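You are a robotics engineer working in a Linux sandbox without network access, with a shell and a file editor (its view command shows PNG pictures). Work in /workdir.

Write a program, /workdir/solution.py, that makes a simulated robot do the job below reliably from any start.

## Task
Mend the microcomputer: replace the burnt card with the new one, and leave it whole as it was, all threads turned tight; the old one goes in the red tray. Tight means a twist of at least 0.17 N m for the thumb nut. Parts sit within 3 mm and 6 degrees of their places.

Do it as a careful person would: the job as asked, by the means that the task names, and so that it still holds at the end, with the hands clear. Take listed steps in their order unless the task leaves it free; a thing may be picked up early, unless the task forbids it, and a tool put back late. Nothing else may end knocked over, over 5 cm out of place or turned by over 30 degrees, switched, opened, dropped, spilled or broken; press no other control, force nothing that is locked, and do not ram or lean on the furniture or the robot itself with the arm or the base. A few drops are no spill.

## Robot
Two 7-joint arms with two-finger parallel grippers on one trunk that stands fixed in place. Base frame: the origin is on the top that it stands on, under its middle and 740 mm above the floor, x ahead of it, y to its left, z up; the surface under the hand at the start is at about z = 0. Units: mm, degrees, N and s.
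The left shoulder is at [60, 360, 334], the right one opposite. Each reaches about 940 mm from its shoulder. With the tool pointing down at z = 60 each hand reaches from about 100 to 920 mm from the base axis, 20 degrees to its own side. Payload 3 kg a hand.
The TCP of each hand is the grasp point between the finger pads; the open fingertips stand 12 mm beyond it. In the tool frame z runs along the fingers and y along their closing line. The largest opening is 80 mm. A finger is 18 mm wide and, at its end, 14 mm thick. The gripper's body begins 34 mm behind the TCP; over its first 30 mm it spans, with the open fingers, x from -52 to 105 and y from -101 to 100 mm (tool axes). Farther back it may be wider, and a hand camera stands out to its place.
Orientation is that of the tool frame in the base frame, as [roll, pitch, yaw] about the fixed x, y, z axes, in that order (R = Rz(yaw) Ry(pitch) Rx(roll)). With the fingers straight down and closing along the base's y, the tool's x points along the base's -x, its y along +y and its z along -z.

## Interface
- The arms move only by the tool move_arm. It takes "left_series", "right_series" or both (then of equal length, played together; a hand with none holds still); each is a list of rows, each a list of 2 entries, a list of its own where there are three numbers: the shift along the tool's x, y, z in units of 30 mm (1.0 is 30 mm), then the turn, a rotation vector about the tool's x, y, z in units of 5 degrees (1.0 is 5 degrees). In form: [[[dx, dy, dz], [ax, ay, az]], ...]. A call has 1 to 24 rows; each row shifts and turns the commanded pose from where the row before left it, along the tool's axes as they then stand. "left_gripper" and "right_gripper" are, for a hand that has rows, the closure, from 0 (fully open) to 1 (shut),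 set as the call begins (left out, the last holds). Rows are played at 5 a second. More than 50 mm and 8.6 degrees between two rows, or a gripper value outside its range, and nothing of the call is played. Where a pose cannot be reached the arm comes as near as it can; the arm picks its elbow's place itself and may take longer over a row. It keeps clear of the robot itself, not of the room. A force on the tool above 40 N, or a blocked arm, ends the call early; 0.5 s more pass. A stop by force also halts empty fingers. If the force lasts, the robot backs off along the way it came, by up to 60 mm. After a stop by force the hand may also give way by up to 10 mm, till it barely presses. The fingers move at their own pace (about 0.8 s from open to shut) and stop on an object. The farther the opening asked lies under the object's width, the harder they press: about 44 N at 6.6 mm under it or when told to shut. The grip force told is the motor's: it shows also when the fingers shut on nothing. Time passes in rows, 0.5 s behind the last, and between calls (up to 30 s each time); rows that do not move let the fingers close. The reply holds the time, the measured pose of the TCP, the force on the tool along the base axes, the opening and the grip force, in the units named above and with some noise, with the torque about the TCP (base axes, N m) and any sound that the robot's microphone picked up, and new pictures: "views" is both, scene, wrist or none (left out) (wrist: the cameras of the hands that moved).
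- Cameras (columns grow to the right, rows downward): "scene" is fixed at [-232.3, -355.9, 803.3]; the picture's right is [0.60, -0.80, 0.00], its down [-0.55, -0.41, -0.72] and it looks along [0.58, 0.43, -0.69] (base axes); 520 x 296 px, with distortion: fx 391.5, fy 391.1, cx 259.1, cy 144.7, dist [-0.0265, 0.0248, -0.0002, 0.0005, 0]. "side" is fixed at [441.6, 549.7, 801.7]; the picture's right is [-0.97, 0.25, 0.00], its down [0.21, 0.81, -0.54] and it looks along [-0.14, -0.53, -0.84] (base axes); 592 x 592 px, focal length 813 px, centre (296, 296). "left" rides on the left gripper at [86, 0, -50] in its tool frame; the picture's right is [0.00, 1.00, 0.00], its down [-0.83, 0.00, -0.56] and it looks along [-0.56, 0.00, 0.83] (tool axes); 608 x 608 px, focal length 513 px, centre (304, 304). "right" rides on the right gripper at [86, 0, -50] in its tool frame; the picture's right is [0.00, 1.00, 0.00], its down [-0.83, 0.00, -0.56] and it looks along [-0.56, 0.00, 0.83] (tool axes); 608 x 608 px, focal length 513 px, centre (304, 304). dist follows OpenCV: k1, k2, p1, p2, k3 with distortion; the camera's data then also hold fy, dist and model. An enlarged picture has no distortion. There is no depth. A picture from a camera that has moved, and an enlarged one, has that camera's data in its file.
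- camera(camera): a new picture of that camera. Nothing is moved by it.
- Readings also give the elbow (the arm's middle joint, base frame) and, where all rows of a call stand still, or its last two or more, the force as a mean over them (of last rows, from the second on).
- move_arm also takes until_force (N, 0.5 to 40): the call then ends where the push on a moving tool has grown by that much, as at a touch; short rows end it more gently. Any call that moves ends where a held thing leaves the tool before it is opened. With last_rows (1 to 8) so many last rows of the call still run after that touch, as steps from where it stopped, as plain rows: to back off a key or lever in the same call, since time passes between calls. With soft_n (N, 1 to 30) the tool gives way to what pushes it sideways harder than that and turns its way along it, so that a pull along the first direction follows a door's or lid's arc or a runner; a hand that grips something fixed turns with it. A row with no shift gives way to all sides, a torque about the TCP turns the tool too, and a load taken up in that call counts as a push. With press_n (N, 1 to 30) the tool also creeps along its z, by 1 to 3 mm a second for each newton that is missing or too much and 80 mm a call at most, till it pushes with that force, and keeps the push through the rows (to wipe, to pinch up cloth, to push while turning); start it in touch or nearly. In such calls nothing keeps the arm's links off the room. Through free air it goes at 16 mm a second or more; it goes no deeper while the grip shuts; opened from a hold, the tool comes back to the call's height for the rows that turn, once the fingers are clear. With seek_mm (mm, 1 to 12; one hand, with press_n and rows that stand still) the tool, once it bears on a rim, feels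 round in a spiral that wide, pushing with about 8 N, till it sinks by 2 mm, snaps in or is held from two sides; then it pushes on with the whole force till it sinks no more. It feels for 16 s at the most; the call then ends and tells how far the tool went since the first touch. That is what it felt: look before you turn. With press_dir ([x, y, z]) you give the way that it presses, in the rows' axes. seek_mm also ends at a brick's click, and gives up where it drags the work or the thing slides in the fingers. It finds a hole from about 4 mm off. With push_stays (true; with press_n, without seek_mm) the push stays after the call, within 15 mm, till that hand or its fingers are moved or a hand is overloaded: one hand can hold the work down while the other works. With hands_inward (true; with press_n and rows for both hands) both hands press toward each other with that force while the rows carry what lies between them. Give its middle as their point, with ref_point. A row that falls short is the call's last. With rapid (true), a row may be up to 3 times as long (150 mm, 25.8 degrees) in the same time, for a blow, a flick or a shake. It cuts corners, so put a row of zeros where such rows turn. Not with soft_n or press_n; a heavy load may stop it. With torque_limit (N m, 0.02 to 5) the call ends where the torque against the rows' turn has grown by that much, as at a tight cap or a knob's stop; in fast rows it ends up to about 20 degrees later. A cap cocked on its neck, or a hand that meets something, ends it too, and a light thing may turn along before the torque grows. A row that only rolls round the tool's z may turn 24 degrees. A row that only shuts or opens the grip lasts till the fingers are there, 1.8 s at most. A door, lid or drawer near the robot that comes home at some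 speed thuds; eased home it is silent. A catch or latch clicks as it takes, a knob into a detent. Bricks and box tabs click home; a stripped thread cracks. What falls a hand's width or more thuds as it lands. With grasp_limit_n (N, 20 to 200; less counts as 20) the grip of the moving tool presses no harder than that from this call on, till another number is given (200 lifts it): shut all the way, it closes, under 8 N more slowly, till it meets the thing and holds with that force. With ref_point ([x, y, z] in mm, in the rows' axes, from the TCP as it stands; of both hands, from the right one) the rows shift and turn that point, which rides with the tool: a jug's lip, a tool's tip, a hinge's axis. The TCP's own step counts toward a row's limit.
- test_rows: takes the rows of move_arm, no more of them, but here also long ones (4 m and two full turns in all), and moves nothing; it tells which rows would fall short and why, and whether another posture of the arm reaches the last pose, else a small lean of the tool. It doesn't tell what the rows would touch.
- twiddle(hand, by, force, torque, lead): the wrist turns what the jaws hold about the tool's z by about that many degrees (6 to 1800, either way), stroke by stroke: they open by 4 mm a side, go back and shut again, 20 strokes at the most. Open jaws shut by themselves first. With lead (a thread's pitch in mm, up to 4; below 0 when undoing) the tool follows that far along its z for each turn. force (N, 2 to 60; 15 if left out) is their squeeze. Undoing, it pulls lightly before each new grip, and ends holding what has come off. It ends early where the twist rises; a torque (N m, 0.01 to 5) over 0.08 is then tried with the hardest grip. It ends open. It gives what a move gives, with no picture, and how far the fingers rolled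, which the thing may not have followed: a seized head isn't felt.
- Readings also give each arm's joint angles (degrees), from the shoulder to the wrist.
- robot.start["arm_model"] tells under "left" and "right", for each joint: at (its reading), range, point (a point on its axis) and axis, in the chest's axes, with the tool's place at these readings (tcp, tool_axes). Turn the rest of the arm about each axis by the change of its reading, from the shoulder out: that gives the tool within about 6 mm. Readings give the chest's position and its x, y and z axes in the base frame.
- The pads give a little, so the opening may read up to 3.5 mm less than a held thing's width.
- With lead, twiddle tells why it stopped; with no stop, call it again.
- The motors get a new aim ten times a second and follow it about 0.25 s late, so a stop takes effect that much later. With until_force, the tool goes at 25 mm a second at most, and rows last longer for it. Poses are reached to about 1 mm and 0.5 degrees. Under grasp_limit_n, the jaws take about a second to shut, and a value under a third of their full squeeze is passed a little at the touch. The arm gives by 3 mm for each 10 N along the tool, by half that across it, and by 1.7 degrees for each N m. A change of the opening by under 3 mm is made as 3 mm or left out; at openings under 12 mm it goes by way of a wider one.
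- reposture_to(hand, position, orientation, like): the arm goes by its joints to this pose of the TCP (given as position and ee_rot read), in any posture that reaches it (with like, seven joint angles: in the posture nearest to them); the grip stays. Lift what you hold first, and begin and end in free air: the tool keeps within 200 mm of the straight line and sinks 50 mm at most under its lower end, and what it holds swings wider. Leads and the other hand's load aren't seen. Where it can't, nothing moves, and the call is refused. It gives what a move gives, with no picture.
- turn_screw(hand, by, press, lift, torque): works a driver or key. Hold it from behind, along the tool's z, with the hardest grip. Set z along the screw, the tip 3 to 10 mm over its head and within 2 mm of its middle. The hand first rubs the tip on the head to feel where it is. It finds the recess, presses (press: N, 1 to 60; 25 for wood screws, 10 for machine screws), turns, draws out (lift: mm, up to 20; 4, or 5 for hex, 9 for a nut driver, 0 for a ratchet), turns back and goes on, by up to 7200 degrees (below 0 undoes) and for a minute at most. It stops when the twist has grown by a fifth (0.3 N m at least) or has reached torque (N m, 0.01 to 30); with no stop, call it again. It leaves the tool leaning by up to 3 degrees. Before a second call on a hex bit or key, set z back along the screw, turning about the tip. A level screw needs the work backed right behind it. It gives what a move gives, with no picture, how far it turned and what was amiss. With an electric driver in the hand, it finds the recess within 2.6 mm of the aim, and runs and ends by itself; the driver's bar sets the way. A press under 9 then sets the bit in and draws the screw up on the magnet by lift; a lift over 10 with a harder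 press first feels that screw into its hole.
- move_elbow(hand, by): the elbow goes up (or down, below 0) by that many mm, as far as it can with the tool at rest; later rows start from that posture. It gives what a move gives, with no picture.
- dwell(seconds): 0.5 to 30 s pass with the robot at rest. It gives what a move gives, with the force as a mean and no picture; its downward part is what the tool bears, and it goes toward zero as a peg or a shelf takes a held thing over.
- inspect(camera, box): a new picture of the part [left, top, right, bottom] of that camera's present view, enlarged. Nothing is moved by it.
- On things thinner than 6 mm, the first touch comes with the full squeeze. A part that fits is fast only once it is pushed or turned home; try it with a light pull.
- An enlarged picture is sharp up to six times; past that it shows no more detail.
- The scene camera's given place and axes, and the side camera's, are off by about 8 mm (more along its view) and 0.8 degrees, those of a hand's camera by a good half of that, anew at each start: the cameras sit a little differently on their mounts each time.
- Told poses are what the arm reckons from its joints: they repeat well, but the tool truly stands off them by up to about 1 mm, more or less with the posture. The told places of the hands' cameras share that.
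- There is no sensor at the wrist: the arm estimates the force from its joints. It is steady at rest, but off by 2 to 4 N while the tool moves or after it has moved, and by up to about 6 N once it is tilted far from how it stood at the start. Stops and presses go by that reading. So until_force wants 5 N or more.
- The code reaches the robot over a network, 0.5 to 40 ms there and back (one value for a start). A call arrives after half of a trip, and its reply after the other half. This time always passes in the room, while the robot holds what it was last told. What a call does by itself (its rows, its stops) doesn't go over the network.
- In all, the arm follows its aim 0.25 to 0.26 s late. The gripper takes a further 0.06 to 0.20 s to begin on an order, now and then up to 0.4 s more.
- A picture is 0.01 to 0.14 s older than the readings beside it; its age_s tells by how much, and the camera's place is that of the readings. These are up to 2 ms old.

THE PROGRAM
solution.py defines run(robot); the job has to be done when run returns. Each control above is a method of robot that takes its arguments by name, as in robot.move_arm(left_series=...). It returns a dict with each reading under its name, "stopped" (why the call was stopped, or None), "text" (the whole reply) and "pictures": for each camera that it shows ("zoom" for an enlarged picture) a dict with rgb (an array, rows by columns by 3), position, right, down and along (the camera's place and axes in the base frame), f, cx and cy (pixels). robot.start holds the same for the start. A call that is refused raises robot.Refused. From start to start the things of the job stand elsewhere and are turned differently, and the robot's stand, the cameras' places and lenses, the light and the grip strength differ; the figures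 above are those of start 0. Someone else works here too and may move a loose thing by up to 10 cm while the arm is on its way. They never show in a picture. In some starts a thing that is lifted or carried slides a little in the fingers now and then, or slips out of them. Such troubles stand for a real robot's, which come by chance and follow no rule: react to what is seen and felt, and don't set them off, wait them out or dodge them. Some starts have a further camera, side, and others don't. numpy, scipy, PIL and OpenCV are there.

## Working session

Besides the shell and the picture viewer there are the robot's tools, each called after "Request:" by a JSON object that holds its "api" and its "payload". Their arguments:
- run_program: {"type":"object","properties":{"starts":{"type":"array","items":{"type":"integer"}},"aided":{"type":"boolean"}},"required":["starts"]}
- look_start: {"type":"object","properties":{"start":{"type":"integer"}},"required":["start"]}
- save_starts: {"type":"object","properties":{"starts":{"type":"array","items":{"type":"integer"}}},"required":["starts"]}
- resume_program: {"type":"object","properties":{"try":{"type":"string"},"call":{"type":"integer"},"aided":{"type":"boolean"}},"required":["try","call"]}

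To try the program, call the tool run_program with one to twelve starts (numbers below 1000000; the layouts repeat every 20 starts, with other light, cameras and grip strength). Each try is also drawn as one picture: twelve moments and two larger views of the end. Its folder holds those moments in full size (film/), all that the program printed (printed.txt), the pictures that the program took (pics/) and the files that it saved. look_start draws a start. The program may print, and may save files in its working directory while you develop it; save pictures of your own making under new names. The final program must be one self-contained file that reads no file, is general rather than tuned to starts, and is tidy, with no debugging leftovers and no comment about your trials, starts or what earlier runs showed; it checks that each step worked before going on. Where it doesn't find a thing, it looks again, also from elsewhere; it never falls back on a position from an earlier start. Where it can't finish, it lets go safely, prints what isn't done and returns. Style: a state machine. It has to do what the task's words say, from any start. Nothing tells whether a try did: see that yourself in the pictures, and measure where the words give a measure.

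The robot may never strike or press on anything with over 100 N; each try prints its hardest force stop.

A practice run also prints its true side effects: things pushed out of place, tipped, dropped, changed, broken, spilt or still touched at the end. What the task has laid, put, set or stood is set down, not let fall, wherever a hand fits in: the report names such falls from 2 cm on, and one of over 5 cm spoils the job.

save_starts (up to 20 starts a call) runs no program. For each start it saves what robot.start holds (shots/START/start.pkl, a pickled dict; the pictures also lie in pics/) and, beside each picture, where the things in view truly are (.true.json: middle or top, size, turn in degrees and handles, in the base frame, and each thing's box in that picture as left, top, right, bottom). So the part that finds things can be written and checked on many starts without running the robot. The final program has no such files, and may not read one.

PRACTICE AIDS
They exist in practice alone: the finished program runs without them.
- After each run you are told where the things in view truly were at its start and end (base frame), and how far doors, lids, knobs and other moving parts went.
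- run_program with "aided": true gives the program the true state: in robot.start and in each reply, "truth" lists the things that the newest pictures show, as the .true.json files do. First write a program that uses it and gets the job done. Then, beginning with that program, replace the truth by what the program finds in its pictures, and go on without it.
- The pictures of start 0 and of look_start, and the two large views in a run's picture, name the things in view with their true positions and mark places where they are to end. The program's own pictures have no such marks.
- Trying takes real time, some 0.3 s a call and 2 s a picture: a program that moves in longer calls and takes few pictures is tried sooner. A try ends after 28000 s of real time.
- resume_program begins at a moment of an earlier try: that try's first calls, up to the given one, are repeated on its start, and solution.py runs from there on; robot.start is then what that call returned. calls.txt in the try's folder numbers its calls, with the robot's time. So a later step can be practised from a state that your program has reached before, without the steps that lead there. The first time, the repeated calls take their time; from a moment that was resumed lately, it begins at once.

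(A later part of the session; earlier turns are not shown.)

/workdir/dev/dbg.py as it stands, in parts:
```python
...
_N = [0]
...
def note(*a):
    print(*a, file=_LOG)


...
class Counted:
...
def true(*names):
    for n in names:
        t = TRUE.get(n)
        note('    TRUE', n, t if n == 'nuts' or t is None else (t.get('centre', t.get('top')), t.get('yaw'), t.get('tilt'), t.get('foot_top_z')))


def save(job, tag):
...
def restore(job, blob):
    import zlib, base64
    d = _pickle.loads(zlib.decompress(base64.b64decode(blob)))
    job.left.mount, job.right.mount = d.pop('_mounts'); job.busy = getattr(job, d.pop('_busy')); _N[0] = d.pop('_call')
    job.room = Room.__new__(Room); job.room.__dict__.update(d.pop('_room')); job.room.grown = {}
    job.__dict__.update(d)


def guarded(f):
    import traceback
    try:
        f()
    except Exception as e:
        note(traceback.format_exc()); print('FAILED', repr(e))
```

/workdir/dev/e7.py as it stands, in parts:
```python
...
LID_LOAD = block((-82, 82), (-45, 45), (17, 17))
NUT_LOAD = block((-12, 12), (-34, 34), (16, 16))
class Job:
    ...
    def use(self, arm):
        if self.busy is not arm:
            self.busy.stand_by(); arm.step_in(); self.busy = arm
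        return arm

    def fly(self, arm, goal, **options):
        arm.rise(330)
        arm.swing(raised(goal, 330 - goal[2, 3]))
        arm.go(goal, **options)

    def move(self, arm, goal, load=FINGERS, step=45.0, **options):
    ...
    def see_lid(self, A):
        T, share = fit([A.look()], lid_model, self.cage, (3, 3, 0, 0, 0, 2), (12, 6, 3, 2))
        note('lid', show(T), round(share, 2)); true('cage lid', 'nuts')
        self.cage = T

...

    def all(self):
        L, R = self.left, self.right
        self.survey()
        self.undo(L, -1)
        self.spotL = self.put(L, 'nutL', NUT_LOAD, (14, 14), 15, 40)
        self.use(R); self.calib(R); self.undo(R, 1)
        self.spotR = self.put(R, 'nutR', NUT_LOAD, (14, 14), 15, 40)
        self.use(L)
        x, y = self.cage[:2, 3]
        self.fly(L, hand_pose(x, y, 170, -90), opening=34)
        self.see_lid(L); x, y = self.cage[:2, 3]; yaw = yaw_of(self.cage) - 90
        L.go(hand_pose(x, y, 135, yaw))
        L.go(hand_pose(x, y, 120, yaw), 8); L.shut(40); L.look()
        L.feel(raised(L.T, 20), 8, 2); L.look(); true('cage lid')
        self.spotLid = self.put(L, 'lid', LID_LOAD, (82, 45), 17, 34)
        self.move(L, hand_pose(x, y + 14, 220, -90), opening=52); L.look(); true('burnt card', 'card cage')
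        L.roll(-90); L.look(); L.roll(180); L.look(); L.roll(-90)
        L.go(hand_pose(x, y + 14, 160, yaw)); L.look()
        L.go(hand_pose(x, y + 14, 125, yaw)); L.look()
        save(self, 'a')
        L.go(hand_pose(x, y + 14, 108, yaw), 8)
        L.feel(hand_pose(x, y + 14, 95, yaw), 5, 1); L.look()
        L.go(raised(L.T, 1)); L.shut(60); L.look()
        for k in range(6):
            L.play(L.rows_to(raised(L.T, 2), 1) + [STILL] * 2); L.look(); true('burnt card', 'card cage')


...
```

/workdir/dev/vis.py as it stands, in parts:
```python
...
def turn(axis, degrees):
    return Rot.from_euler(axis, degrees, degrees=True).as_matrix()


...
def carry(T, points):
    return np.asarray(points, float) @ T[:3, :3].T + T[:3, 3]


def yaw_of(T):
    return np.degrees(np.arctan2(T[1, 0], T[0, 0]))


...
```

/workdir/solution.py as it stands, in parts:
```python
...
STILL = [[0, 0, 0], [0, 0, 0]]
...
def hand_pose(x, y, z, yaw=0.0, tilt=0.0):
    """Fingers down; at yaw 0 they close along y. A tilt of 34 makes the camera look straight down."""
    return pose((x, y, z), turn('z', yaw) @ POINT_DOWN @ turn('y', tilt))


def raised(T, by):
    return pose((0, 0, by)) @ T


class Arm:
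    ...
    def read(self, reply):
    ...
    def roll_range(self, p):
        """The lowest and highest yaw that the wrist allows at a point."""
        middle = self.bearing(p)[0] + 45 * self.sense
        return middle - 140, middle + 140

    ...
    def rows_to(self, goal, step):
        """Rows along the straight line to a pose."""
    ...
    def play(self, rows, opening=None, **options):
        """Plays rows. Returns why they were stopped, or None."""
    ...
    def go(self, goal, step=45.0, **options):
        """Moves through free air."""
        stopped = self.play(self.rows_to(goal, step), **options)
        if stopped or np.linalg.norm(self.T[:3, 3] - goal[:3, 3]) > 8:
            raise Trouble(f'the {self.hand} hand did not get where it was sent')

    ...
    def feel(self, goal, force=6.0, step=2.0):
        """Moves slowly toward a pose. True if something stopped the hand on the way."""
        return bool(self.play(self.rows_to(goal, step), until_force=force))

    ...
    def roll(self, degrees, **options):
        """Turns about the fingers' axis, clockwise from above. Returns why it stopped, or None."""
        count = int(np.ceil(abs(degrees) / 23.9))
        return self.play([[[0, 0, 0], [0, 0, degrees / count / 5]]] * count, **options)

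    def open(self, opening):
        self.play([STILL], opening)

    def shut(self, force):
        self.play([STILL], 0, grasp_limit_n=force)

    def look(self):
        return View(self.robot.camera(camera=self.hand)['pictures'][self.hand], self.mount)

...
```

View /tmp/m.png

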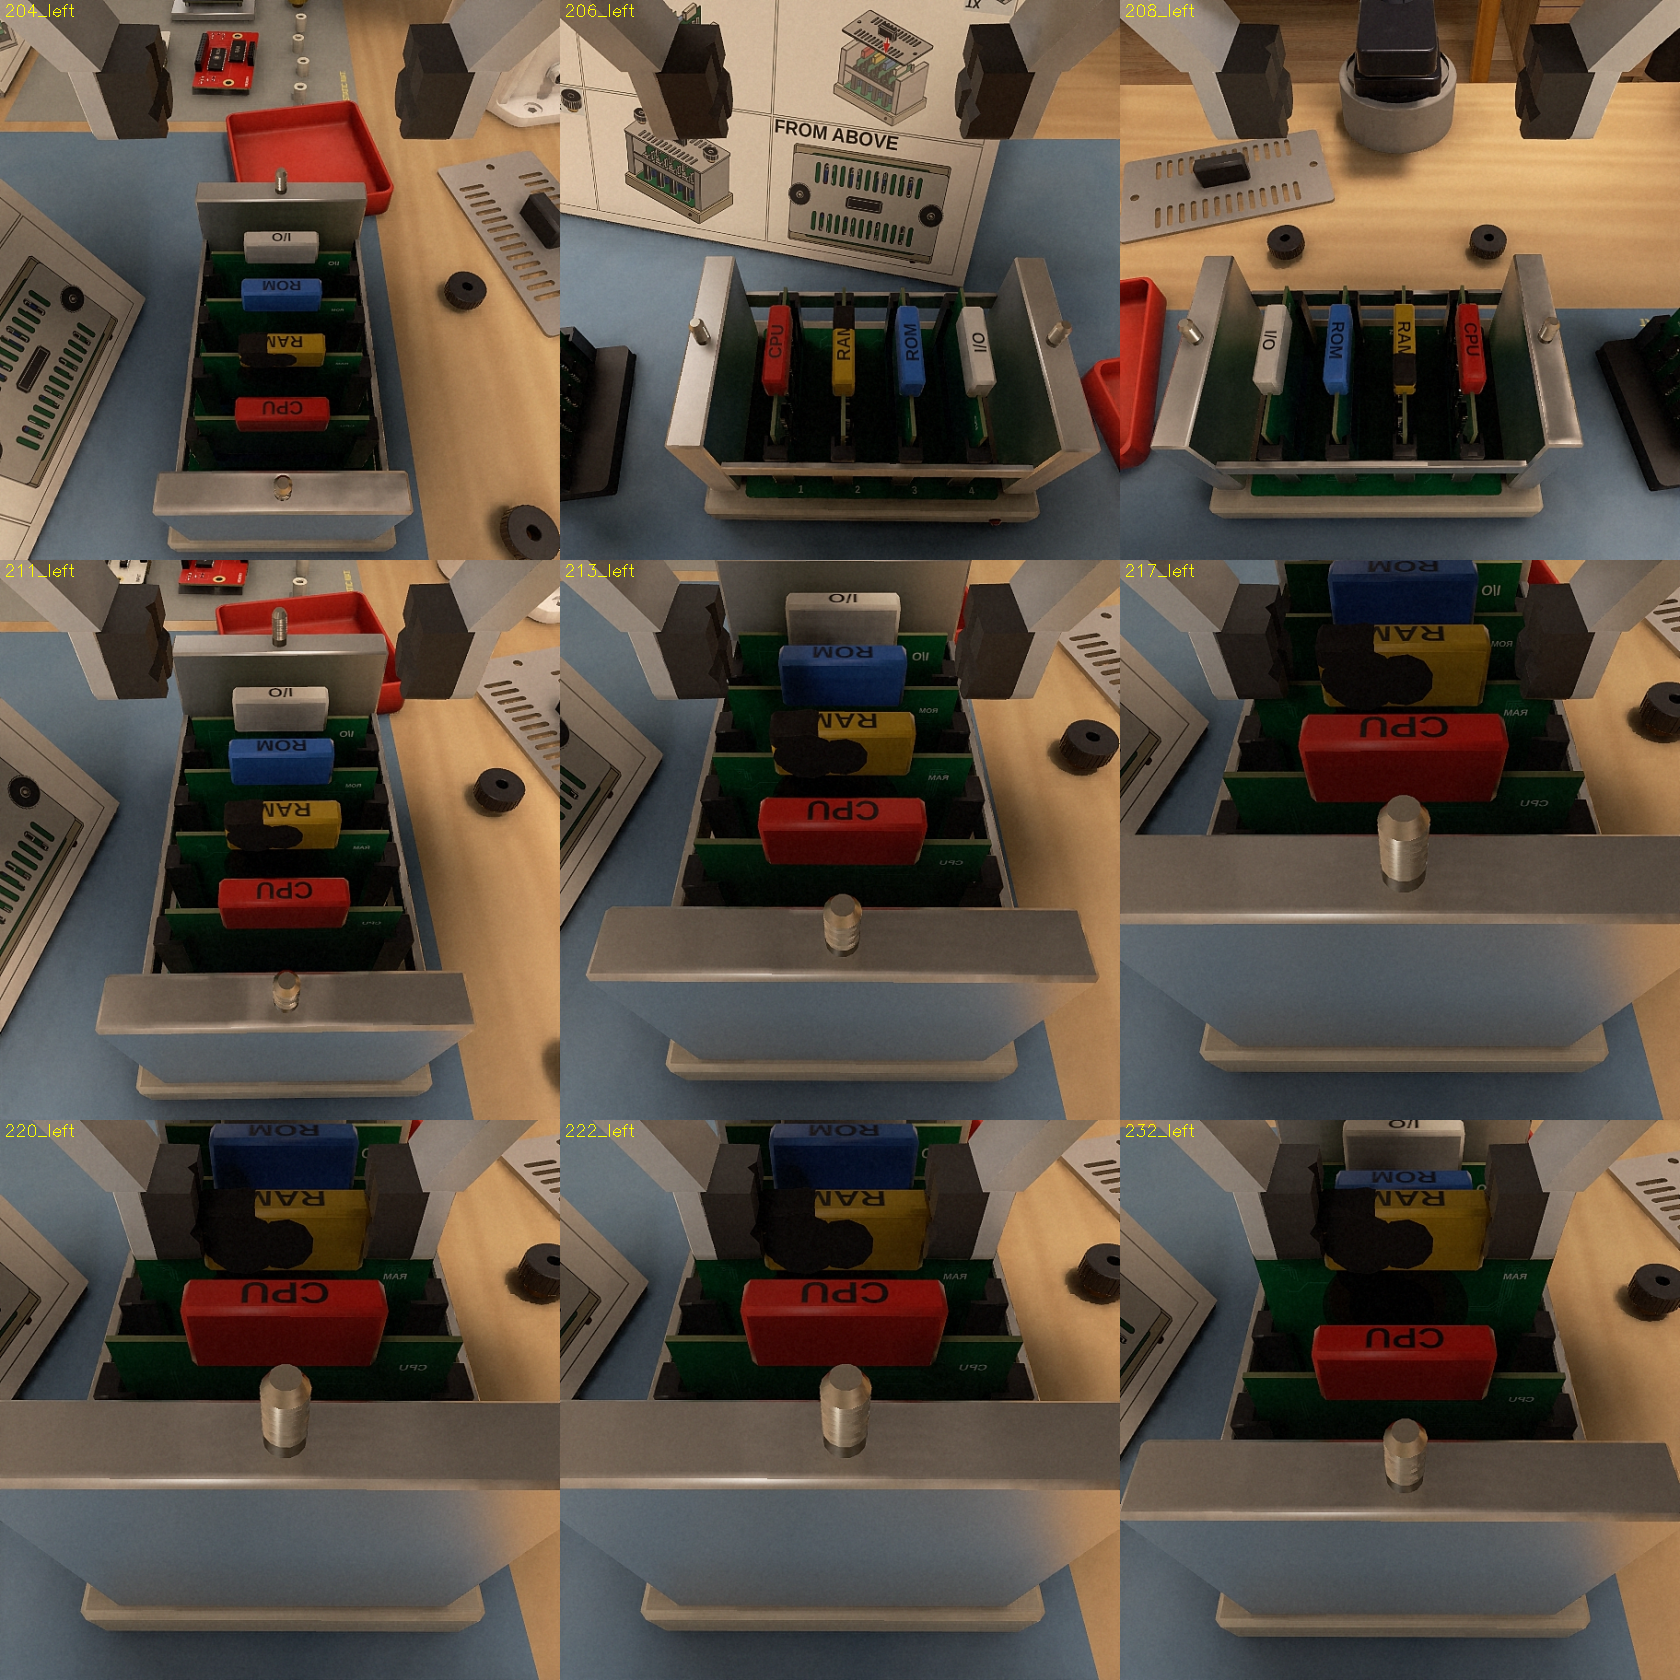

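```bash
cd /workdir/dev && python - <<'EOF'
s=open('e7.py').read()
s=s[:s.index("    def all(self):")]
s+='''    def rest(self):
        L, R = self.left, self.right
        x, y = self.cage[:2, 3]; yaw = yaw_of(self.cage)
        L.go(hand_pose(x, y + 14, 195, yaw - 90), 10); L.look(); true('burnt card')
        t = self.tray[:2, 3]
        L.go(hand_pose(t[0], t[1] + 30, 240, -90)); L.look()
        th = 55; Y = -170
        d = turn('z', Y)[:2, :2] @ [-1, 0]
        p = t + d * (35 - 71.4 * np.sin(np.radians(th)))
        goal = hand_pose(*p, 4 + 71.4 * np.cos(np.radians(th)), Y, th)
        note(self.robot.test_rows(left_series=L.rows_to(raised(goal, 100), 1000)))
        L.go(raised(goal, 110)); L.go(raised(goal, 8), 15); L.look()
        L.feel(raised(goal, -4), 5, 1); L.look(); true('burnt card')
        L.open(50); L.look(); true('burnt card', 'red tray')
        L.go(raised(L.T, 110), 20); L.look(); true('burnt card', 'red tray')
        L.go(hand_pose(t[0], t[1] + 60, 220, -90)); L.look()
        self.use(R)
        self.fly(R, hand_pose(x, y + 14, 220, 90), opening=52); R.look()
        R.go(hand_pose(x, y + 14, 160, 90)); R.look()
        R.roll(90); R.look(); R.roll(-90)
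        cx, cy = self.card[:2, 3]; cyaw = yaw_of(self.card) + 90
        R.go(hand_pose(cx, cy, 170, cyaw)); R.look()
        R.go(hand_pose(cx, cy, 110, cyaw)); R.look()
        R.go(hand_pose(cx, cy, 84, cyaw), 10)
        R.feel(hand_pose(cx, cy, 70, cyaw), 5, 1.5)
        R.go(raised(R.T, 1)); R.shut(60); R.look(); true('new card')
        R.go(raised(R.T, 50), 10); R.look(); true('new card')
        R.go(raised(R.T, 75)); R.go(hand_pose(x, y + 14, 200, yaw + 90)); R.look(); true('new card')
        R.go(hand_pose(x, y + 14, 150, yaw + 90), 15); R.look(); true('new card')
        save(self, 'b')
        R.feel(hand_pose(x, y + 14, 98, yaw + 90), 6, 2); R.look(); true('new card')
        for k in range(8):
            R.play(R.rows_to(raised(R.T, -2), 1) + [STILL] * 2); R.look(); true('new card')
            if R.force[2] > 25: break
        R.open(52); R.go(raised(R.T, 60), 15); R.look(); true('new card', 'card cage')
        self.use(L)
        self.fly(L, raised(self.spotLid, 120), opening=34); L.look(); true('cage lid')
        L.go(raised(self.spotLid, 30)); L.look()
        L.go(raised(self.spotLid, 0), 10); L.shut(40)
        self.move(L, hand_pose(x, y, 150, yaw - 90), LID_LOAD, 25); L.look(); true('cage lid')
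        L.go(hand_pose(x, y, 137, yaw - 90), 5); L.look()
        L.feel(hand_pose(x, y, 115, yaw - 90), 6, 1.5); L.look(); true('cage lid')
        L.open(34); L.go(raised(L.T, 50), 15); self.see_lid(L)
        self.move(L, raised(self.spotL, 80), opening=40); L.look()
        L.go(raised(self.spotL, 25)); L.look()
        L.go(self.spotL, 10); L.shut(30); L.look()
        x, y, _ = carry(self.cage, (0, -72, 0))
        lo, hi = L.roll_range((x, y))
        self.move(L, hand_pose(x, y, 150, -90), NUT_LOAD, 25); L.look()
        L.roll(-90 - hi); L.go(hand_pose(x, y, 135, hi), 5); L.look(); true('nuts')
        save(self, 'c')
        L.feel(hand_pose(x, y, 120, hi), 5, 1); L.look(); true('nuts')
        for k in range(10):
            stop = L.roll(hi - lo, torque_limit=0.25, **({'press_n': 5} if k == 0 else {})); L.look(); true('nuts', 'cage lid')
            if stop: break
            if k == 0: L.feel(raised(L.T, 5), 5, 1)
            z = L.z
            L.open(32); L.roll(lo - hi)
            L.go(hand_pose(x, y, z - 0.5, hi)); L.shut(44)
        L.open(32)


def run(robot):
    job = Job(Counted(robot))
    restore(job, BLOB); _N[0] = 198
    guarded(job.rest)
'''
open('e8.py','w').write(s)
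EOF
cat > build.sh <<'EOF'
#!/bin/bash
# build.sh main.py [state.bin]
cd /workdir/dev
P=$(cat parts)
cat vis.py dbg.py ${P#vis.py } $1 > ../solution.py
if [ -n "$2" ]; then echo "BLOB = '$(base64 -w0 $2)'" >> ../solution.py; fi
cd /tmp && python -m py_compile /workdir/solution.py
EOF
chmod +x build.sh; ./build.sh e8.py /workdir/runs/009_start20/state_a.bin; tail -n 2 ../runs/009_start20/calls.txt; wc -c ../solution.py
```

```text
197 281.7 s move_arm
198 281.7 s camera
239711 ../solution.py
```

Request:
{"api": "resume_program", "payload": {"try": "009_start20", "call": 198, "aided": true}}

```text
start 20: the program ran to its end; ended at 288 s after 6 calls; force stops 0; side effects: cage burnt is still touched; picture: runs/010_start20/film.png
truly, at the start (base frame, mm): cage lid middle [280.0, -10.0, 115.0], turned -90.0 degrees; processor card middle [280.0, 32.0, 66.0], turned -90.0 degrees; new card middle [276.0, 155.0, 41.0], turned -83.0 degrees; program card middle [280.0, -24.0, 66.0], turned -90.0 degrees; serial card middle [280.0, -52.0, 66.0], turned -90.0 degrees; thumb nut middle [280.0, 62.0, 114.0], turned -90.0 degrees; thumb nut middle [280.0, -82.0, 114.0], turned -90.0 degrees; burnt card middle [280.0, 4.0, 66.0], turned -90.0 degrees; leaflet middle [511.0, 106.0, 133.0], turned -103.0 degrees; leaflet middle [640.0, -520.0, 133.0], turned -90.0 degrees; white rig board middle [423.0, -360.0, 11.0], turned -88.0 degrees
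truly, at the end (base frame, mm): cage lid middle [84.0, -141.0, 13.0], turned -75.0 degrees; processor card middle [280.0, 32.0, 66.0], turned -90.0 degrees; new card middle [276.0, 155.0, 41.0], turned -83.0 degrees; program card middle [280.0, -24.0, 66.0], turned -90.0 degrees; serial card middle [280.0, -52.0, 66.0], turned -90.0 degrees; thumb nut middle [156.0, 65.0, 9.0], turned 96.0 degrees; thumb nut middle [156.0, -80.0, 9.0], turned -90.0 degrees; burnt card middle [259.0, -178.0, 171.0], turned -125.0 degrees; red tray top [261.0, -205.0, 4.0], turned 100.0 degrees; red tray middle [261.0, -205.0, 13.0], turned -80.0 degrees; nylon spacer middle [261.0, -307.0, 8.0], turned -90.0 degrees; card cage middle [280.0, -10.0, 58.0], turned -90.0 degrees; nylon spacer middle [257.0, -350.0, 8.0], turned -90.0 degrees; red rig board middle [333.0, -360.0, 11.0], turned -93.0 degrees; nylon spacer middle [261.0, -393.0, 8.0], turned -90.0 degrees; white rig board middle [423.0, -360.0, 11.0], turned -88.0 degrees
FAILED Trouble('the left hand did not get where it was sent')
```

```bash
cd /workdir; ls; ls runs | tail -20; echo; cat runs/010_start20/log.txt | tail -50
```

```text
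__pycache__
dev
pics
runs
shots
solution.py
start0
006_start6
006_start8
007_start0
007_start14
007_start6
007_start8
008_start21
008_start22
008_start29
008_start30
008_start33
008_start35
008_start38
008_start39
009_start20
009_start21
009_start29
009_start35
009_start38
010_start20

  #0 t281.7 L __init__<__init__ p[280.0 4.2 114.1] y-89.9 F[1.1, 0.0, -2.0] T[0.13, -0.07, -0.05] w35.0 g41 q[37, 4, 20, 152, -4, 23, -28] taken
  #0 t281.7 R __init__<__init__ p[101.9 -838.3 400.1] y-85.1 F[1.0, 0.9, 0.8] T[-0.28, 0.14, -0.26] w40.3 g0 q[-84, -14, 0, 124, 0, 70, 0] taken
  #199 t284.3 L go<rest<guarded p[279.6 4.2 194.9] y-89.8 F[-0.3, 0.3, -1.0] T[0.01, -0.15, -0.12] w35.0 g41 q[38, -9, 21, 151, 5, 37, -35] 
  #200 picture {'camera': 'left'}
    TRUE burnt card ([279.0, 4.0, 159.0], -90.0, 0, [124.0, 194.0])
  #201 t285.9 L go<rest<guarded p[260.2 -175.1 239.9] y-89.9 F[1.4, 0.3, -0.8] T[-0.04, 0.17, -0.03] w35.0 g41 q[43, 11, 27, 119, -7, 50, -15] 
  #202 picture {'camera': 'left'}
{'stopped': None, 'text': 'left hand would fall short: row 8, 9, 10, 11, 12, 13, 14, 15, 16, 17 (row 8: the arm would meet the other arm; short by 5.0 mm and 5.0 degrees; another posture of the arm reaches the last pose)', 'left hand would fall short': 'row 8, 9, 10, 11, 12, 13, 14, 15, 16, 17 (row 8: the arm would meet the other arm; short by 5.0 mm and 5.0 degrees; another posture of the arm reaches the last pose)', 'truth': [{'name': 'cage lid', 'centre': [84.0, -141.0, 13.0], 'size': [164.0, 90.0, 25.0], 'yaw': -75.0, 'tilt': 0, 'foot_top_z': [0.0, 25.0]}, {'name': 'processor card', 'centre': [280.0, 32.0, 66.0], 'size': [9.0, 70.0, 70.0], 'yaw': -90.0, 'tilt': 0, 'foot_top_z': [31.0, 101.0]}, {'name': 'new card', 'centre': [276.0, 155.0, 41.0], 'size': [9.0, 70.0, 70.0], 'yaw': -83.0, 'tilt':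 1, 'foot_top_z': [6.0, 76.0]}, {'name': 'program card', 'centre': [280.0, -24.0, 66.0], 'size': [9.0, 70.0, 70.0], 'yaw': -90.0, 'tilt': 0, 'foot_top_z': [31.0, 101.0]}, {'name': 'serial card', 'centre': [280.0, -52.0, 66.0], 'size': [9.0, 70.0, 70.0], 'yaw': -90.0, 'tilt': 0, 'foot_top_z': [31.0, 101.0]}, {'name': 'thumb nut', 'centre': [156.0, 65.0, 9.0], 'size': [23.0, 23.0, 17.0], 'yaw': 96.0, 'tilt': 0, 'foot_top_z': [0.0, 17.0]}, {'name': 'thumb nut', 'centre': [156.0, -80.0, 9.0], 'size': [23.0, 23.0, 17.0], 'yaw': -90.0, 'tilt': 0, 'foot_top_z': [0.0, 17.0]}, {'name': 'burnt card', 'centre': [260.0, -175.0, 204.0], 'size': [9.0, 70.0, 70.0], 'yaw': -90.0, 'tilt': 0, 'foot_top_z': [169.0, 239.0]}, {'name': 'red tray', 'top': [261.0, -205.0, 4.0], 'size': [106.0, 106.0], 'yaw': 100.0}, {'name': 'red tray', 'centre': [261.0, -205.0, 13.0], 'size': [115.0, 115.0, 26.0], 'yaw': -80.0, 'tilt': 0, 'foot_top_z': [0.0, 26.0]}, {'name': 'card cage', 'centre': [280.0, -10.0, 58.0], 'size': [164.0, 108.0, 116.0], 'yaw': -90.0, 'tilt': 0, 'foot_top_z': [0.0, 117.0]}, {'name': 'nylon spacer', 'centre': [261.0, -307.0, 8.0], 'size': [11.0, 11.0, 15.0], 'yaw': -90.0, 'tilt': 0, 'foot_top_z': [0.0, 15.0]}, {'name': 'nylon spacer', 'centre': [257.0, -350.0, 8.0], 'size': [11.0, 11.0, 15.0], 'yaw': -90.0, 'tilt': 0, 'foot_top_z': [0.0, 15.0]}, {'name': 'red rig board', 'centre': [333.0, -360.0, 11.0], 'size': [100.0, 56.0, 23.0], 'yaw': -93.0, 'tilt': 0, 'foot_top_z': [0.0, 23.0]}, {'name': 'nylon spacer', 'centre': [261.0, -393.0, 8.0], 'size': [11.0, 11.0, 15.0], 'yaw': -90.0, 'tilt': 0, 'foot_top_z': [0.0, 15.0]}, {'name': 'white rig board', 'centre': [423.0, -360.0, 11.0], 'size': [100.0, 56.0, 23.0], 'yaw': -88.0, 'tilt': 0, 'foot_top_z': [0.0, 23.0]}], 'pictures': {}}
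  #204 t288.0 L go<rest<guarded p[250.7 -189.3 203.5] y-124.5 F[-1.8, 0.9, 0.1] T[-0.09, -0.4, -0.17] w35.0 g41 q[51, 25, 27, 104, -29, 72, -32] left hand out of reach, approached as far as the arm can: row 8 (row 8: the arm would meet the other arm; short by 4.0 mm and 4.0 degrees)
Traceback (most recent call last):
  File "solution.py", line 364, in guarded
    f()
    ~^^
  File "solution.py", line 740, in rest
    L.go(raised(goal, 110)); L.go(raised(goal, 8), 15); L.look()
    ~~~~^^^^^^^^^^^^^^^^^^^
  File "solution.py", line 468, in go
    raise Trouble(f'the {self.hand} hand did not get where it was sent')
<run_path>.Trouble: the left hand did not get where it was sent
```

```bash
cd /workdir/dev; cat vis.py
```

```text
import numpy as np
import cv2
from scipy.optimize import least_squares
from scipy.spatial.transform import Rotation as Rot

UP = np.array([0.0, 0.0, 1.0])


def pose(p=(0, 0, 0), R=None):
    T = np.eye(4)
    T[:3, 3] = p
    if R is not None:
        T[:3, :3] = R
    return T


def turn(axis, degrees):
    return Rot.from_euler(axis, degrees, degrees=True).as_matrix()


def upright(x, y, z, yaw=0.0):
    return pose((x, y, z), turn('z', yaw))


def nudge(v):
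    """Pose from three shifts (mm) and a rotation vector (degrees)."""
    return pose(v[:3], Rot.from_rotvec(np.radians(v[3:])).as_matrix())


def inv(T):
    return pose(-T[:3, :3].T @ T[:3, 3], T[:3, :3].T)


def carry(T, points):
    return np.asarray(points, float) @ T[:3, :3].T + T[:3, 3]


def yaw_of(T):
    return np.degrees(np.arctan2(T[1, 0], T[0, 0]))


def tilt_of(T):
    return np.degrees(np.arccos(np.clip(T[2, 2], -1, 1)))


def wrap(angle, period=360.0):
    return (angle + period / 2) % period - period / 2


class View:
    """A picture with its camera; `mount` corrects the camera's told pose."""

    def __init__(self, picture, mount=None):
        self.rgb = np.asarray(picture['rgb'], np.float32)
        self.f = picture['f']
        self.centre = np.array([picture['cx'], picture['cy']]) - 0.5
        axes = np.column_stack([picture['right'], picture['down'], picture['along']])
        self.told = pose(picture['position'], Rot.from_matrix(axes).as_matrix())
        self.T = self.told if mount is None else self.told @ mount
        self.smooth = cv2.GaussianBlur(self.rgb, (0, 0), 0.6)

    @property
    def eye(self):
        return self.T[:3, 3]

    def pixels(self, local):
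        return self.f * local[..., :2] / np.maximum(local[..., 2:], 1e-3) + self.centre

    def project(self, points):
        return self.pixels(carry(inv(self.T), points))

    def shows(self, uv, margin=0):
        h, w = self.rgb.shape[:2]
        return np.all((uv >= margin) & (uv <= np.array([w, h]) - 1 - margin), axis=-1)

    def on_plane(self, uv, z):
        uv = np.asarray(uv, float)
        rays = np.concatenate([(uv - self.centre) / self.f, np.ones(uv.shape[:-1] + (1,))], -1)
        rays = rays @ self.T[:3, :3].T
        return self.eye + rays * ((z - self.eye[2]) / rays[..., 2:])

    def sample(self, image, uv):
        uv = uv.astype(np.float32)
        return cv2.remap(image, uv[..., 0], uv[..., 1], cv2.INTER_LINEAR, borderMode=cv2.BORDER_REPLICATE)

    def plan(self, image, middle, z, half, cell):
        """The image laid on the level plane z (rows along x, columns along y)."""
        steps = np.arange(-half, half + cell / 2, cell)
        x, y = np.meshgrid(middle[0] + steps, middle[1] + steps, indexing='ij')
        points = np.stack([x, y, np.full_like(x, z)], -1)
        uv = self.project(points)
        return self.sample(image, uv), self.shows(uv), points


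class Edges:
    """Points on a thing's edges, with their directions.

    `side` points across each edge, out of the face that it bounds; `sign` is +1 where
    that face is brighter than what lies beyond, -1 where darker and 0 where unknown.
    """

    def __init__(self, points, side, along, sign=0):
        self.points = np.asarray(points, float).reshape(-1, 3)
        self.side = np.broadcast_to(np.asarray(side, float), self.points.shape)
        self.along = np.broadcast_to(np.asarray(along, float), self.points.shape)
        self.sign = np.broadcast_to(sign, len(self.points))

    def __add__(self, other):
        return Edges(*(np.concatenate([getattr(self, k), getattr(other, k)])
                       for k in ('points', 'side', 'along', 'sign')))

    def where(self, keep):
        return Edges(self.points[keep], self.side[keep], self.along[keep], self.sign[keep])

    def facing_away(self, eye):
        """Keeps the edges whose side wall is hidden from the eye."""
        return self.where(np.sum((eye - self.points) * self.side, 1) < 0)


def line(a, b, side, sign=0, step=2.0):
    a, b = np.array(a, float), np.array(b, float)
    length = np.linalg.norm(b - a)
    count = max(1, round(length / step))
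    return Edges(a + np.outer((np.arange(count) + 0.5) / count, b - a), side, (b - a) / length, sign)


def arc(centre, radius, start=0, end=360, count=36, sign=0, hole=False):
    a = np.radians(start + (end - start) * (np.arange(count) + 0.5) / count)
    out = np.column_stack([np.cos(a), np.sin(a), 0 * a])
    return Edges(np.asarray(centre) + radius * out, -out if hole else out, np.cross(UP, out), sign)


def joined(parts):
    parts = list(parts)
    return sum(parts[1:], parts[0])


def behind_box(points, eye, low, high):
    """True where the box hides a point from the eye."""
    ray = eye - points
    ray = np.where(np.abs(ray) < 1e-9, 1e-9, ray)
    a, b = (np.asarray(low) - points) / ray, (np.asarray(high) - points) / ray
    near, far = np.minimum(a, b).max(1), np.maximum(a, b).min(1)
    return (near < far) & (far > 0) & (near < 1)


def match_edges(view, edges, T, reach):
    """Seeks each edge point across its line, up to `reach` pixels from where T puts it."""
    to_camera = inv(view.T) @ T
    uv = view.pixels(carry(to_camera, edges.points))
    along = view.pixels(carry(to_camera, edges.points + 0.1 * edges.along)) - uv
    along /= np.linalg.norm(along, axis=1, keepdims=True) + 1e-12
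    normal = along[:, ::-1] * [1, -1]
    outward = view.pixels(carry(to_camera, edges.points + 0.1 * edges.side)) - uv
    normal *= np.where(np.sum(outward * normal, 1) < 0, -1, 1)[:, None]
    offsets = np.arange(-reach - 1.5, reach + 1.6, 0.5)
    across = uv[:, None] + offsets[None, :, None] * normal[:, None]
    profile = np.mean([view.sample(view.smooth, across + k * along[:, None]) for k in (-1.5, 0, 1.5)], 0)
    fall = (profile[:, :-4] - profile[:, 4:]) / (profile.mean(1, keepdims=True) + 20)
    offsets = offsets[2:-2]
    strength = np.where(edges.sign[:, None] == 0, np.sqrt(np.mean(fall ** 2, 2)),
                        edges.sign[:, None] * fall.mean(2))
    inner = strength[:, 1:-1]
    peak = (inner >= strength[:, :-2]) & (inner > strength[:, 2:]) & (inner > 0.035)
    merit = np.where(peak, np.sqrt(np.abs(inner)) * np.exp(-0.7 * (offsets[1:-1] / reach) ** 2), 0)
    rows, best = np.arange(len(uv)), merit.argmax(1) + 1
    a, b, c = (strength[rows, best + k] for k in (-1, 0, 1))
    shift = offsets[best] + 0.25 * (a - c) / np.minimum(a - 2 * b + c, -1e-6)
    shown = view.shows(uv, 4)
    found = shown & (merit.max(1) > 0)
    return edges.points[found], (uv + shift[:, None] * normal)[found], normal[found], shown.sum()


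def misfit(view, match, to_camera):
    points, uv, normal, _ = match
    return np.sum((view.pixels(carry(to_camera, points)) - uv) * normal, 1)


def fit(views, model, T, slack, reaches=(8, 5, 3, 2)):
    """Moves the pose T till model(eye) lies on the pictures' edges.

    `slack` holds the expected errors of T along and about its own axes (0: fixed).
    Returns the pose and the share of edge points that agree with it.
    """
    slack = np.array(slack, float)
    free = slack > 0

    def posed(x):
        v = np.zeros(6)
        v[free] = x * slack[free]
        return T @ nudge(v)

    x, share = np.zeros(free.sum()), 0.0
    for reach in reaches:
        now = posed(x)
        matches = [match_edges(v, model(carry(inv(now), v.eye)), now, reach) for v in views]
        if sum(len(m[0]) for m in matches) < 12:
            return T, 0.0

        def errors(x):
            return np.concatenate([misfit(v, m, inv(v.T) @ posed(x)) for v, m in zip(views, matches)])

        scale = max(0.4, reach / 4)
        x = least_squares(lambda x: np.r_[softened(errors(x), scale), x], x, max_nfev=15).x
        share = np.sum(np.abs(errors(x)) < 1.0) / sum(m[3] for m in matches)
    return posed(x), share


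def softened(errors, scale):
    """Residuals whose squares grow only logarithmically, so that stray edges count little."""
    return np.sign(errors) * np.sqrt(np.log1p((errors / scale) ** 2))


LID_TOP = 105.0
STUD_Y = 72.0
SLOTS = [(side * 27.0, 9.0 * k) for side in (-1, 1) for k in range(-6, 7)]
LID_EDGES = joined(
    [line((x - 9, y + s * 2.09, 0), (x + 9, y + s * 2.09, 0), (0, -s, 0), 1, 4.5) for x, y in SLOTS for s in (-1, 1)]
    + [arc((x + s * 8.75, y, 0), 2, 45 - 90 * s, 135 - 90 * s, 2, 1, True) for x, y in SLOTS for s in (-1, 1)]
    + [line((s * 45, -76, 0), (s * 45, 76, 0), (s, 0, 0), 0, 3) for s in (-1, 1)]
    + [line((-39, s * 82, 0), (39, s * 82, 0), (0, s, 0), 0, 2) for s in (-1, 1)])


def lid_model(eye):
    """The lid's edges; its frame lies in the middle of its top face, y through the holes."""
    edges = LID_EDGES.facing_away(eye)
    hidden = behind_box(edges.points, eye, (-8, -21, 0), (8, 21, 24))
    for y in (-STUD_Y, STUD_Y):
        hidden |= behind_box(edges.points, eye, (-13, y - 13, 0), (13, y + 13, 18))
    return edges.where(~hidden)


def slot_stencil(yaw, cell):
    steps = np.arange(-76, 76 + cell / 2, cell)
    grid = np.stack(np.meshgrid(steps, steps, indexing='ij'), -1) @ turn('z', yaw)[:2, :2]
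    x, y = np.abs(grid[..., 0]), grid[..., 1]
    off = np.hypot(np.maximum(np.abs(x - 27) - 9, 0), y - 9 * np.clip(np.round(y / 9), -6, 6))
    inside = (x > 11) & (x < 43) & (np.abs(y) < 64)
    stencil = np.clip(off - 2, -0.7, 0.7)
    return ((stencil - stencil[inside].mean()) * inside).astype(np.float32), inside.astype(np.float32)


def spot_lid(view, middle, half, heights, yaws):
    """Finds the lid's vent slots by correlation. Returns a score and a rough pose."""
    cell, best = 1.0, (0.0, None)
    grey = np.log(view.smooth.mean(2) + 20)
    stencils = [(yaw, *slot_stencil(yaw, cell)) for yaw in yaws]
    for z in heights:
        flat, shown, points = view.plan(grey, middle, z, half + 76, cell)
        flat = np.clip(flat - cv2.dilate(flat, np.ones((7, 7))), -0.6, 0)
        flat = (flat - cv2.blur(flat, (31, 31))) * shown
        for yaw, stencil, inside in stencils:
            energy = cv2.matchTemplate(flat * flat, inside, cv2.TM_CCORR) + 0.002 * inside.sum()
            score = cv2.matchTemplate(flat, stencil, cv2.TM_CCORR) / np.sqrt(energy) / np.linalg.norm(stencil)
            i, j = np.unravel_index(score.argmax(), score.shape)
            if score[i, j] > best[0]:
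                best = (float(score[i, j]), pose(points[i + 76, j + 76], turn('z', yaw)))
    return best


def calibrate(views, lid):
    """Finds a hand camera's true mount from views of the closed lid, and the lid's pose."""
    matches, seen = [], []
    for view in views:
        score, rough = spot_lid(view, lid[:2, 3], 28, LID_TOP + np.arange(-16, 17, 4.0),
                                yaw_of(lid) + np.arange(-3, 4, 1.5))
        if score < 0.35:
            return None
        T, share = fit([view], lid_model, rough, (3, 3, 3, 1, 1, 1), (6, 4, 3, 2, 2))
        if share < 0.5:
            return None
        matches.append(match_edges(view, lid_model(carry(inv(T), view.eye)), T, 2))
        seen.append(inv(view.T) @ T)

    def errors(x):
        mount, T = nudge(x[:6]), upright(x[6], x[7], LID_TOP, x[8])
        return np.concatenate([misfit(v, m, inv(v.told @ mount) @ T) for v, m in zip(views, matches)])

    x = np.r_[np.zeros(6), lid[:2, 3], yaw_of(lid)]
    prior = np.array([5, 5, 8, 0.5, 0.5, 0.5])
    x = least_squares(lambda x: np.r_[errors(x) / 2, x[:6] / prior], x).x
    return nudge(x[:6]), upright(x[6], x[7], LID_TOP, x[8])
```

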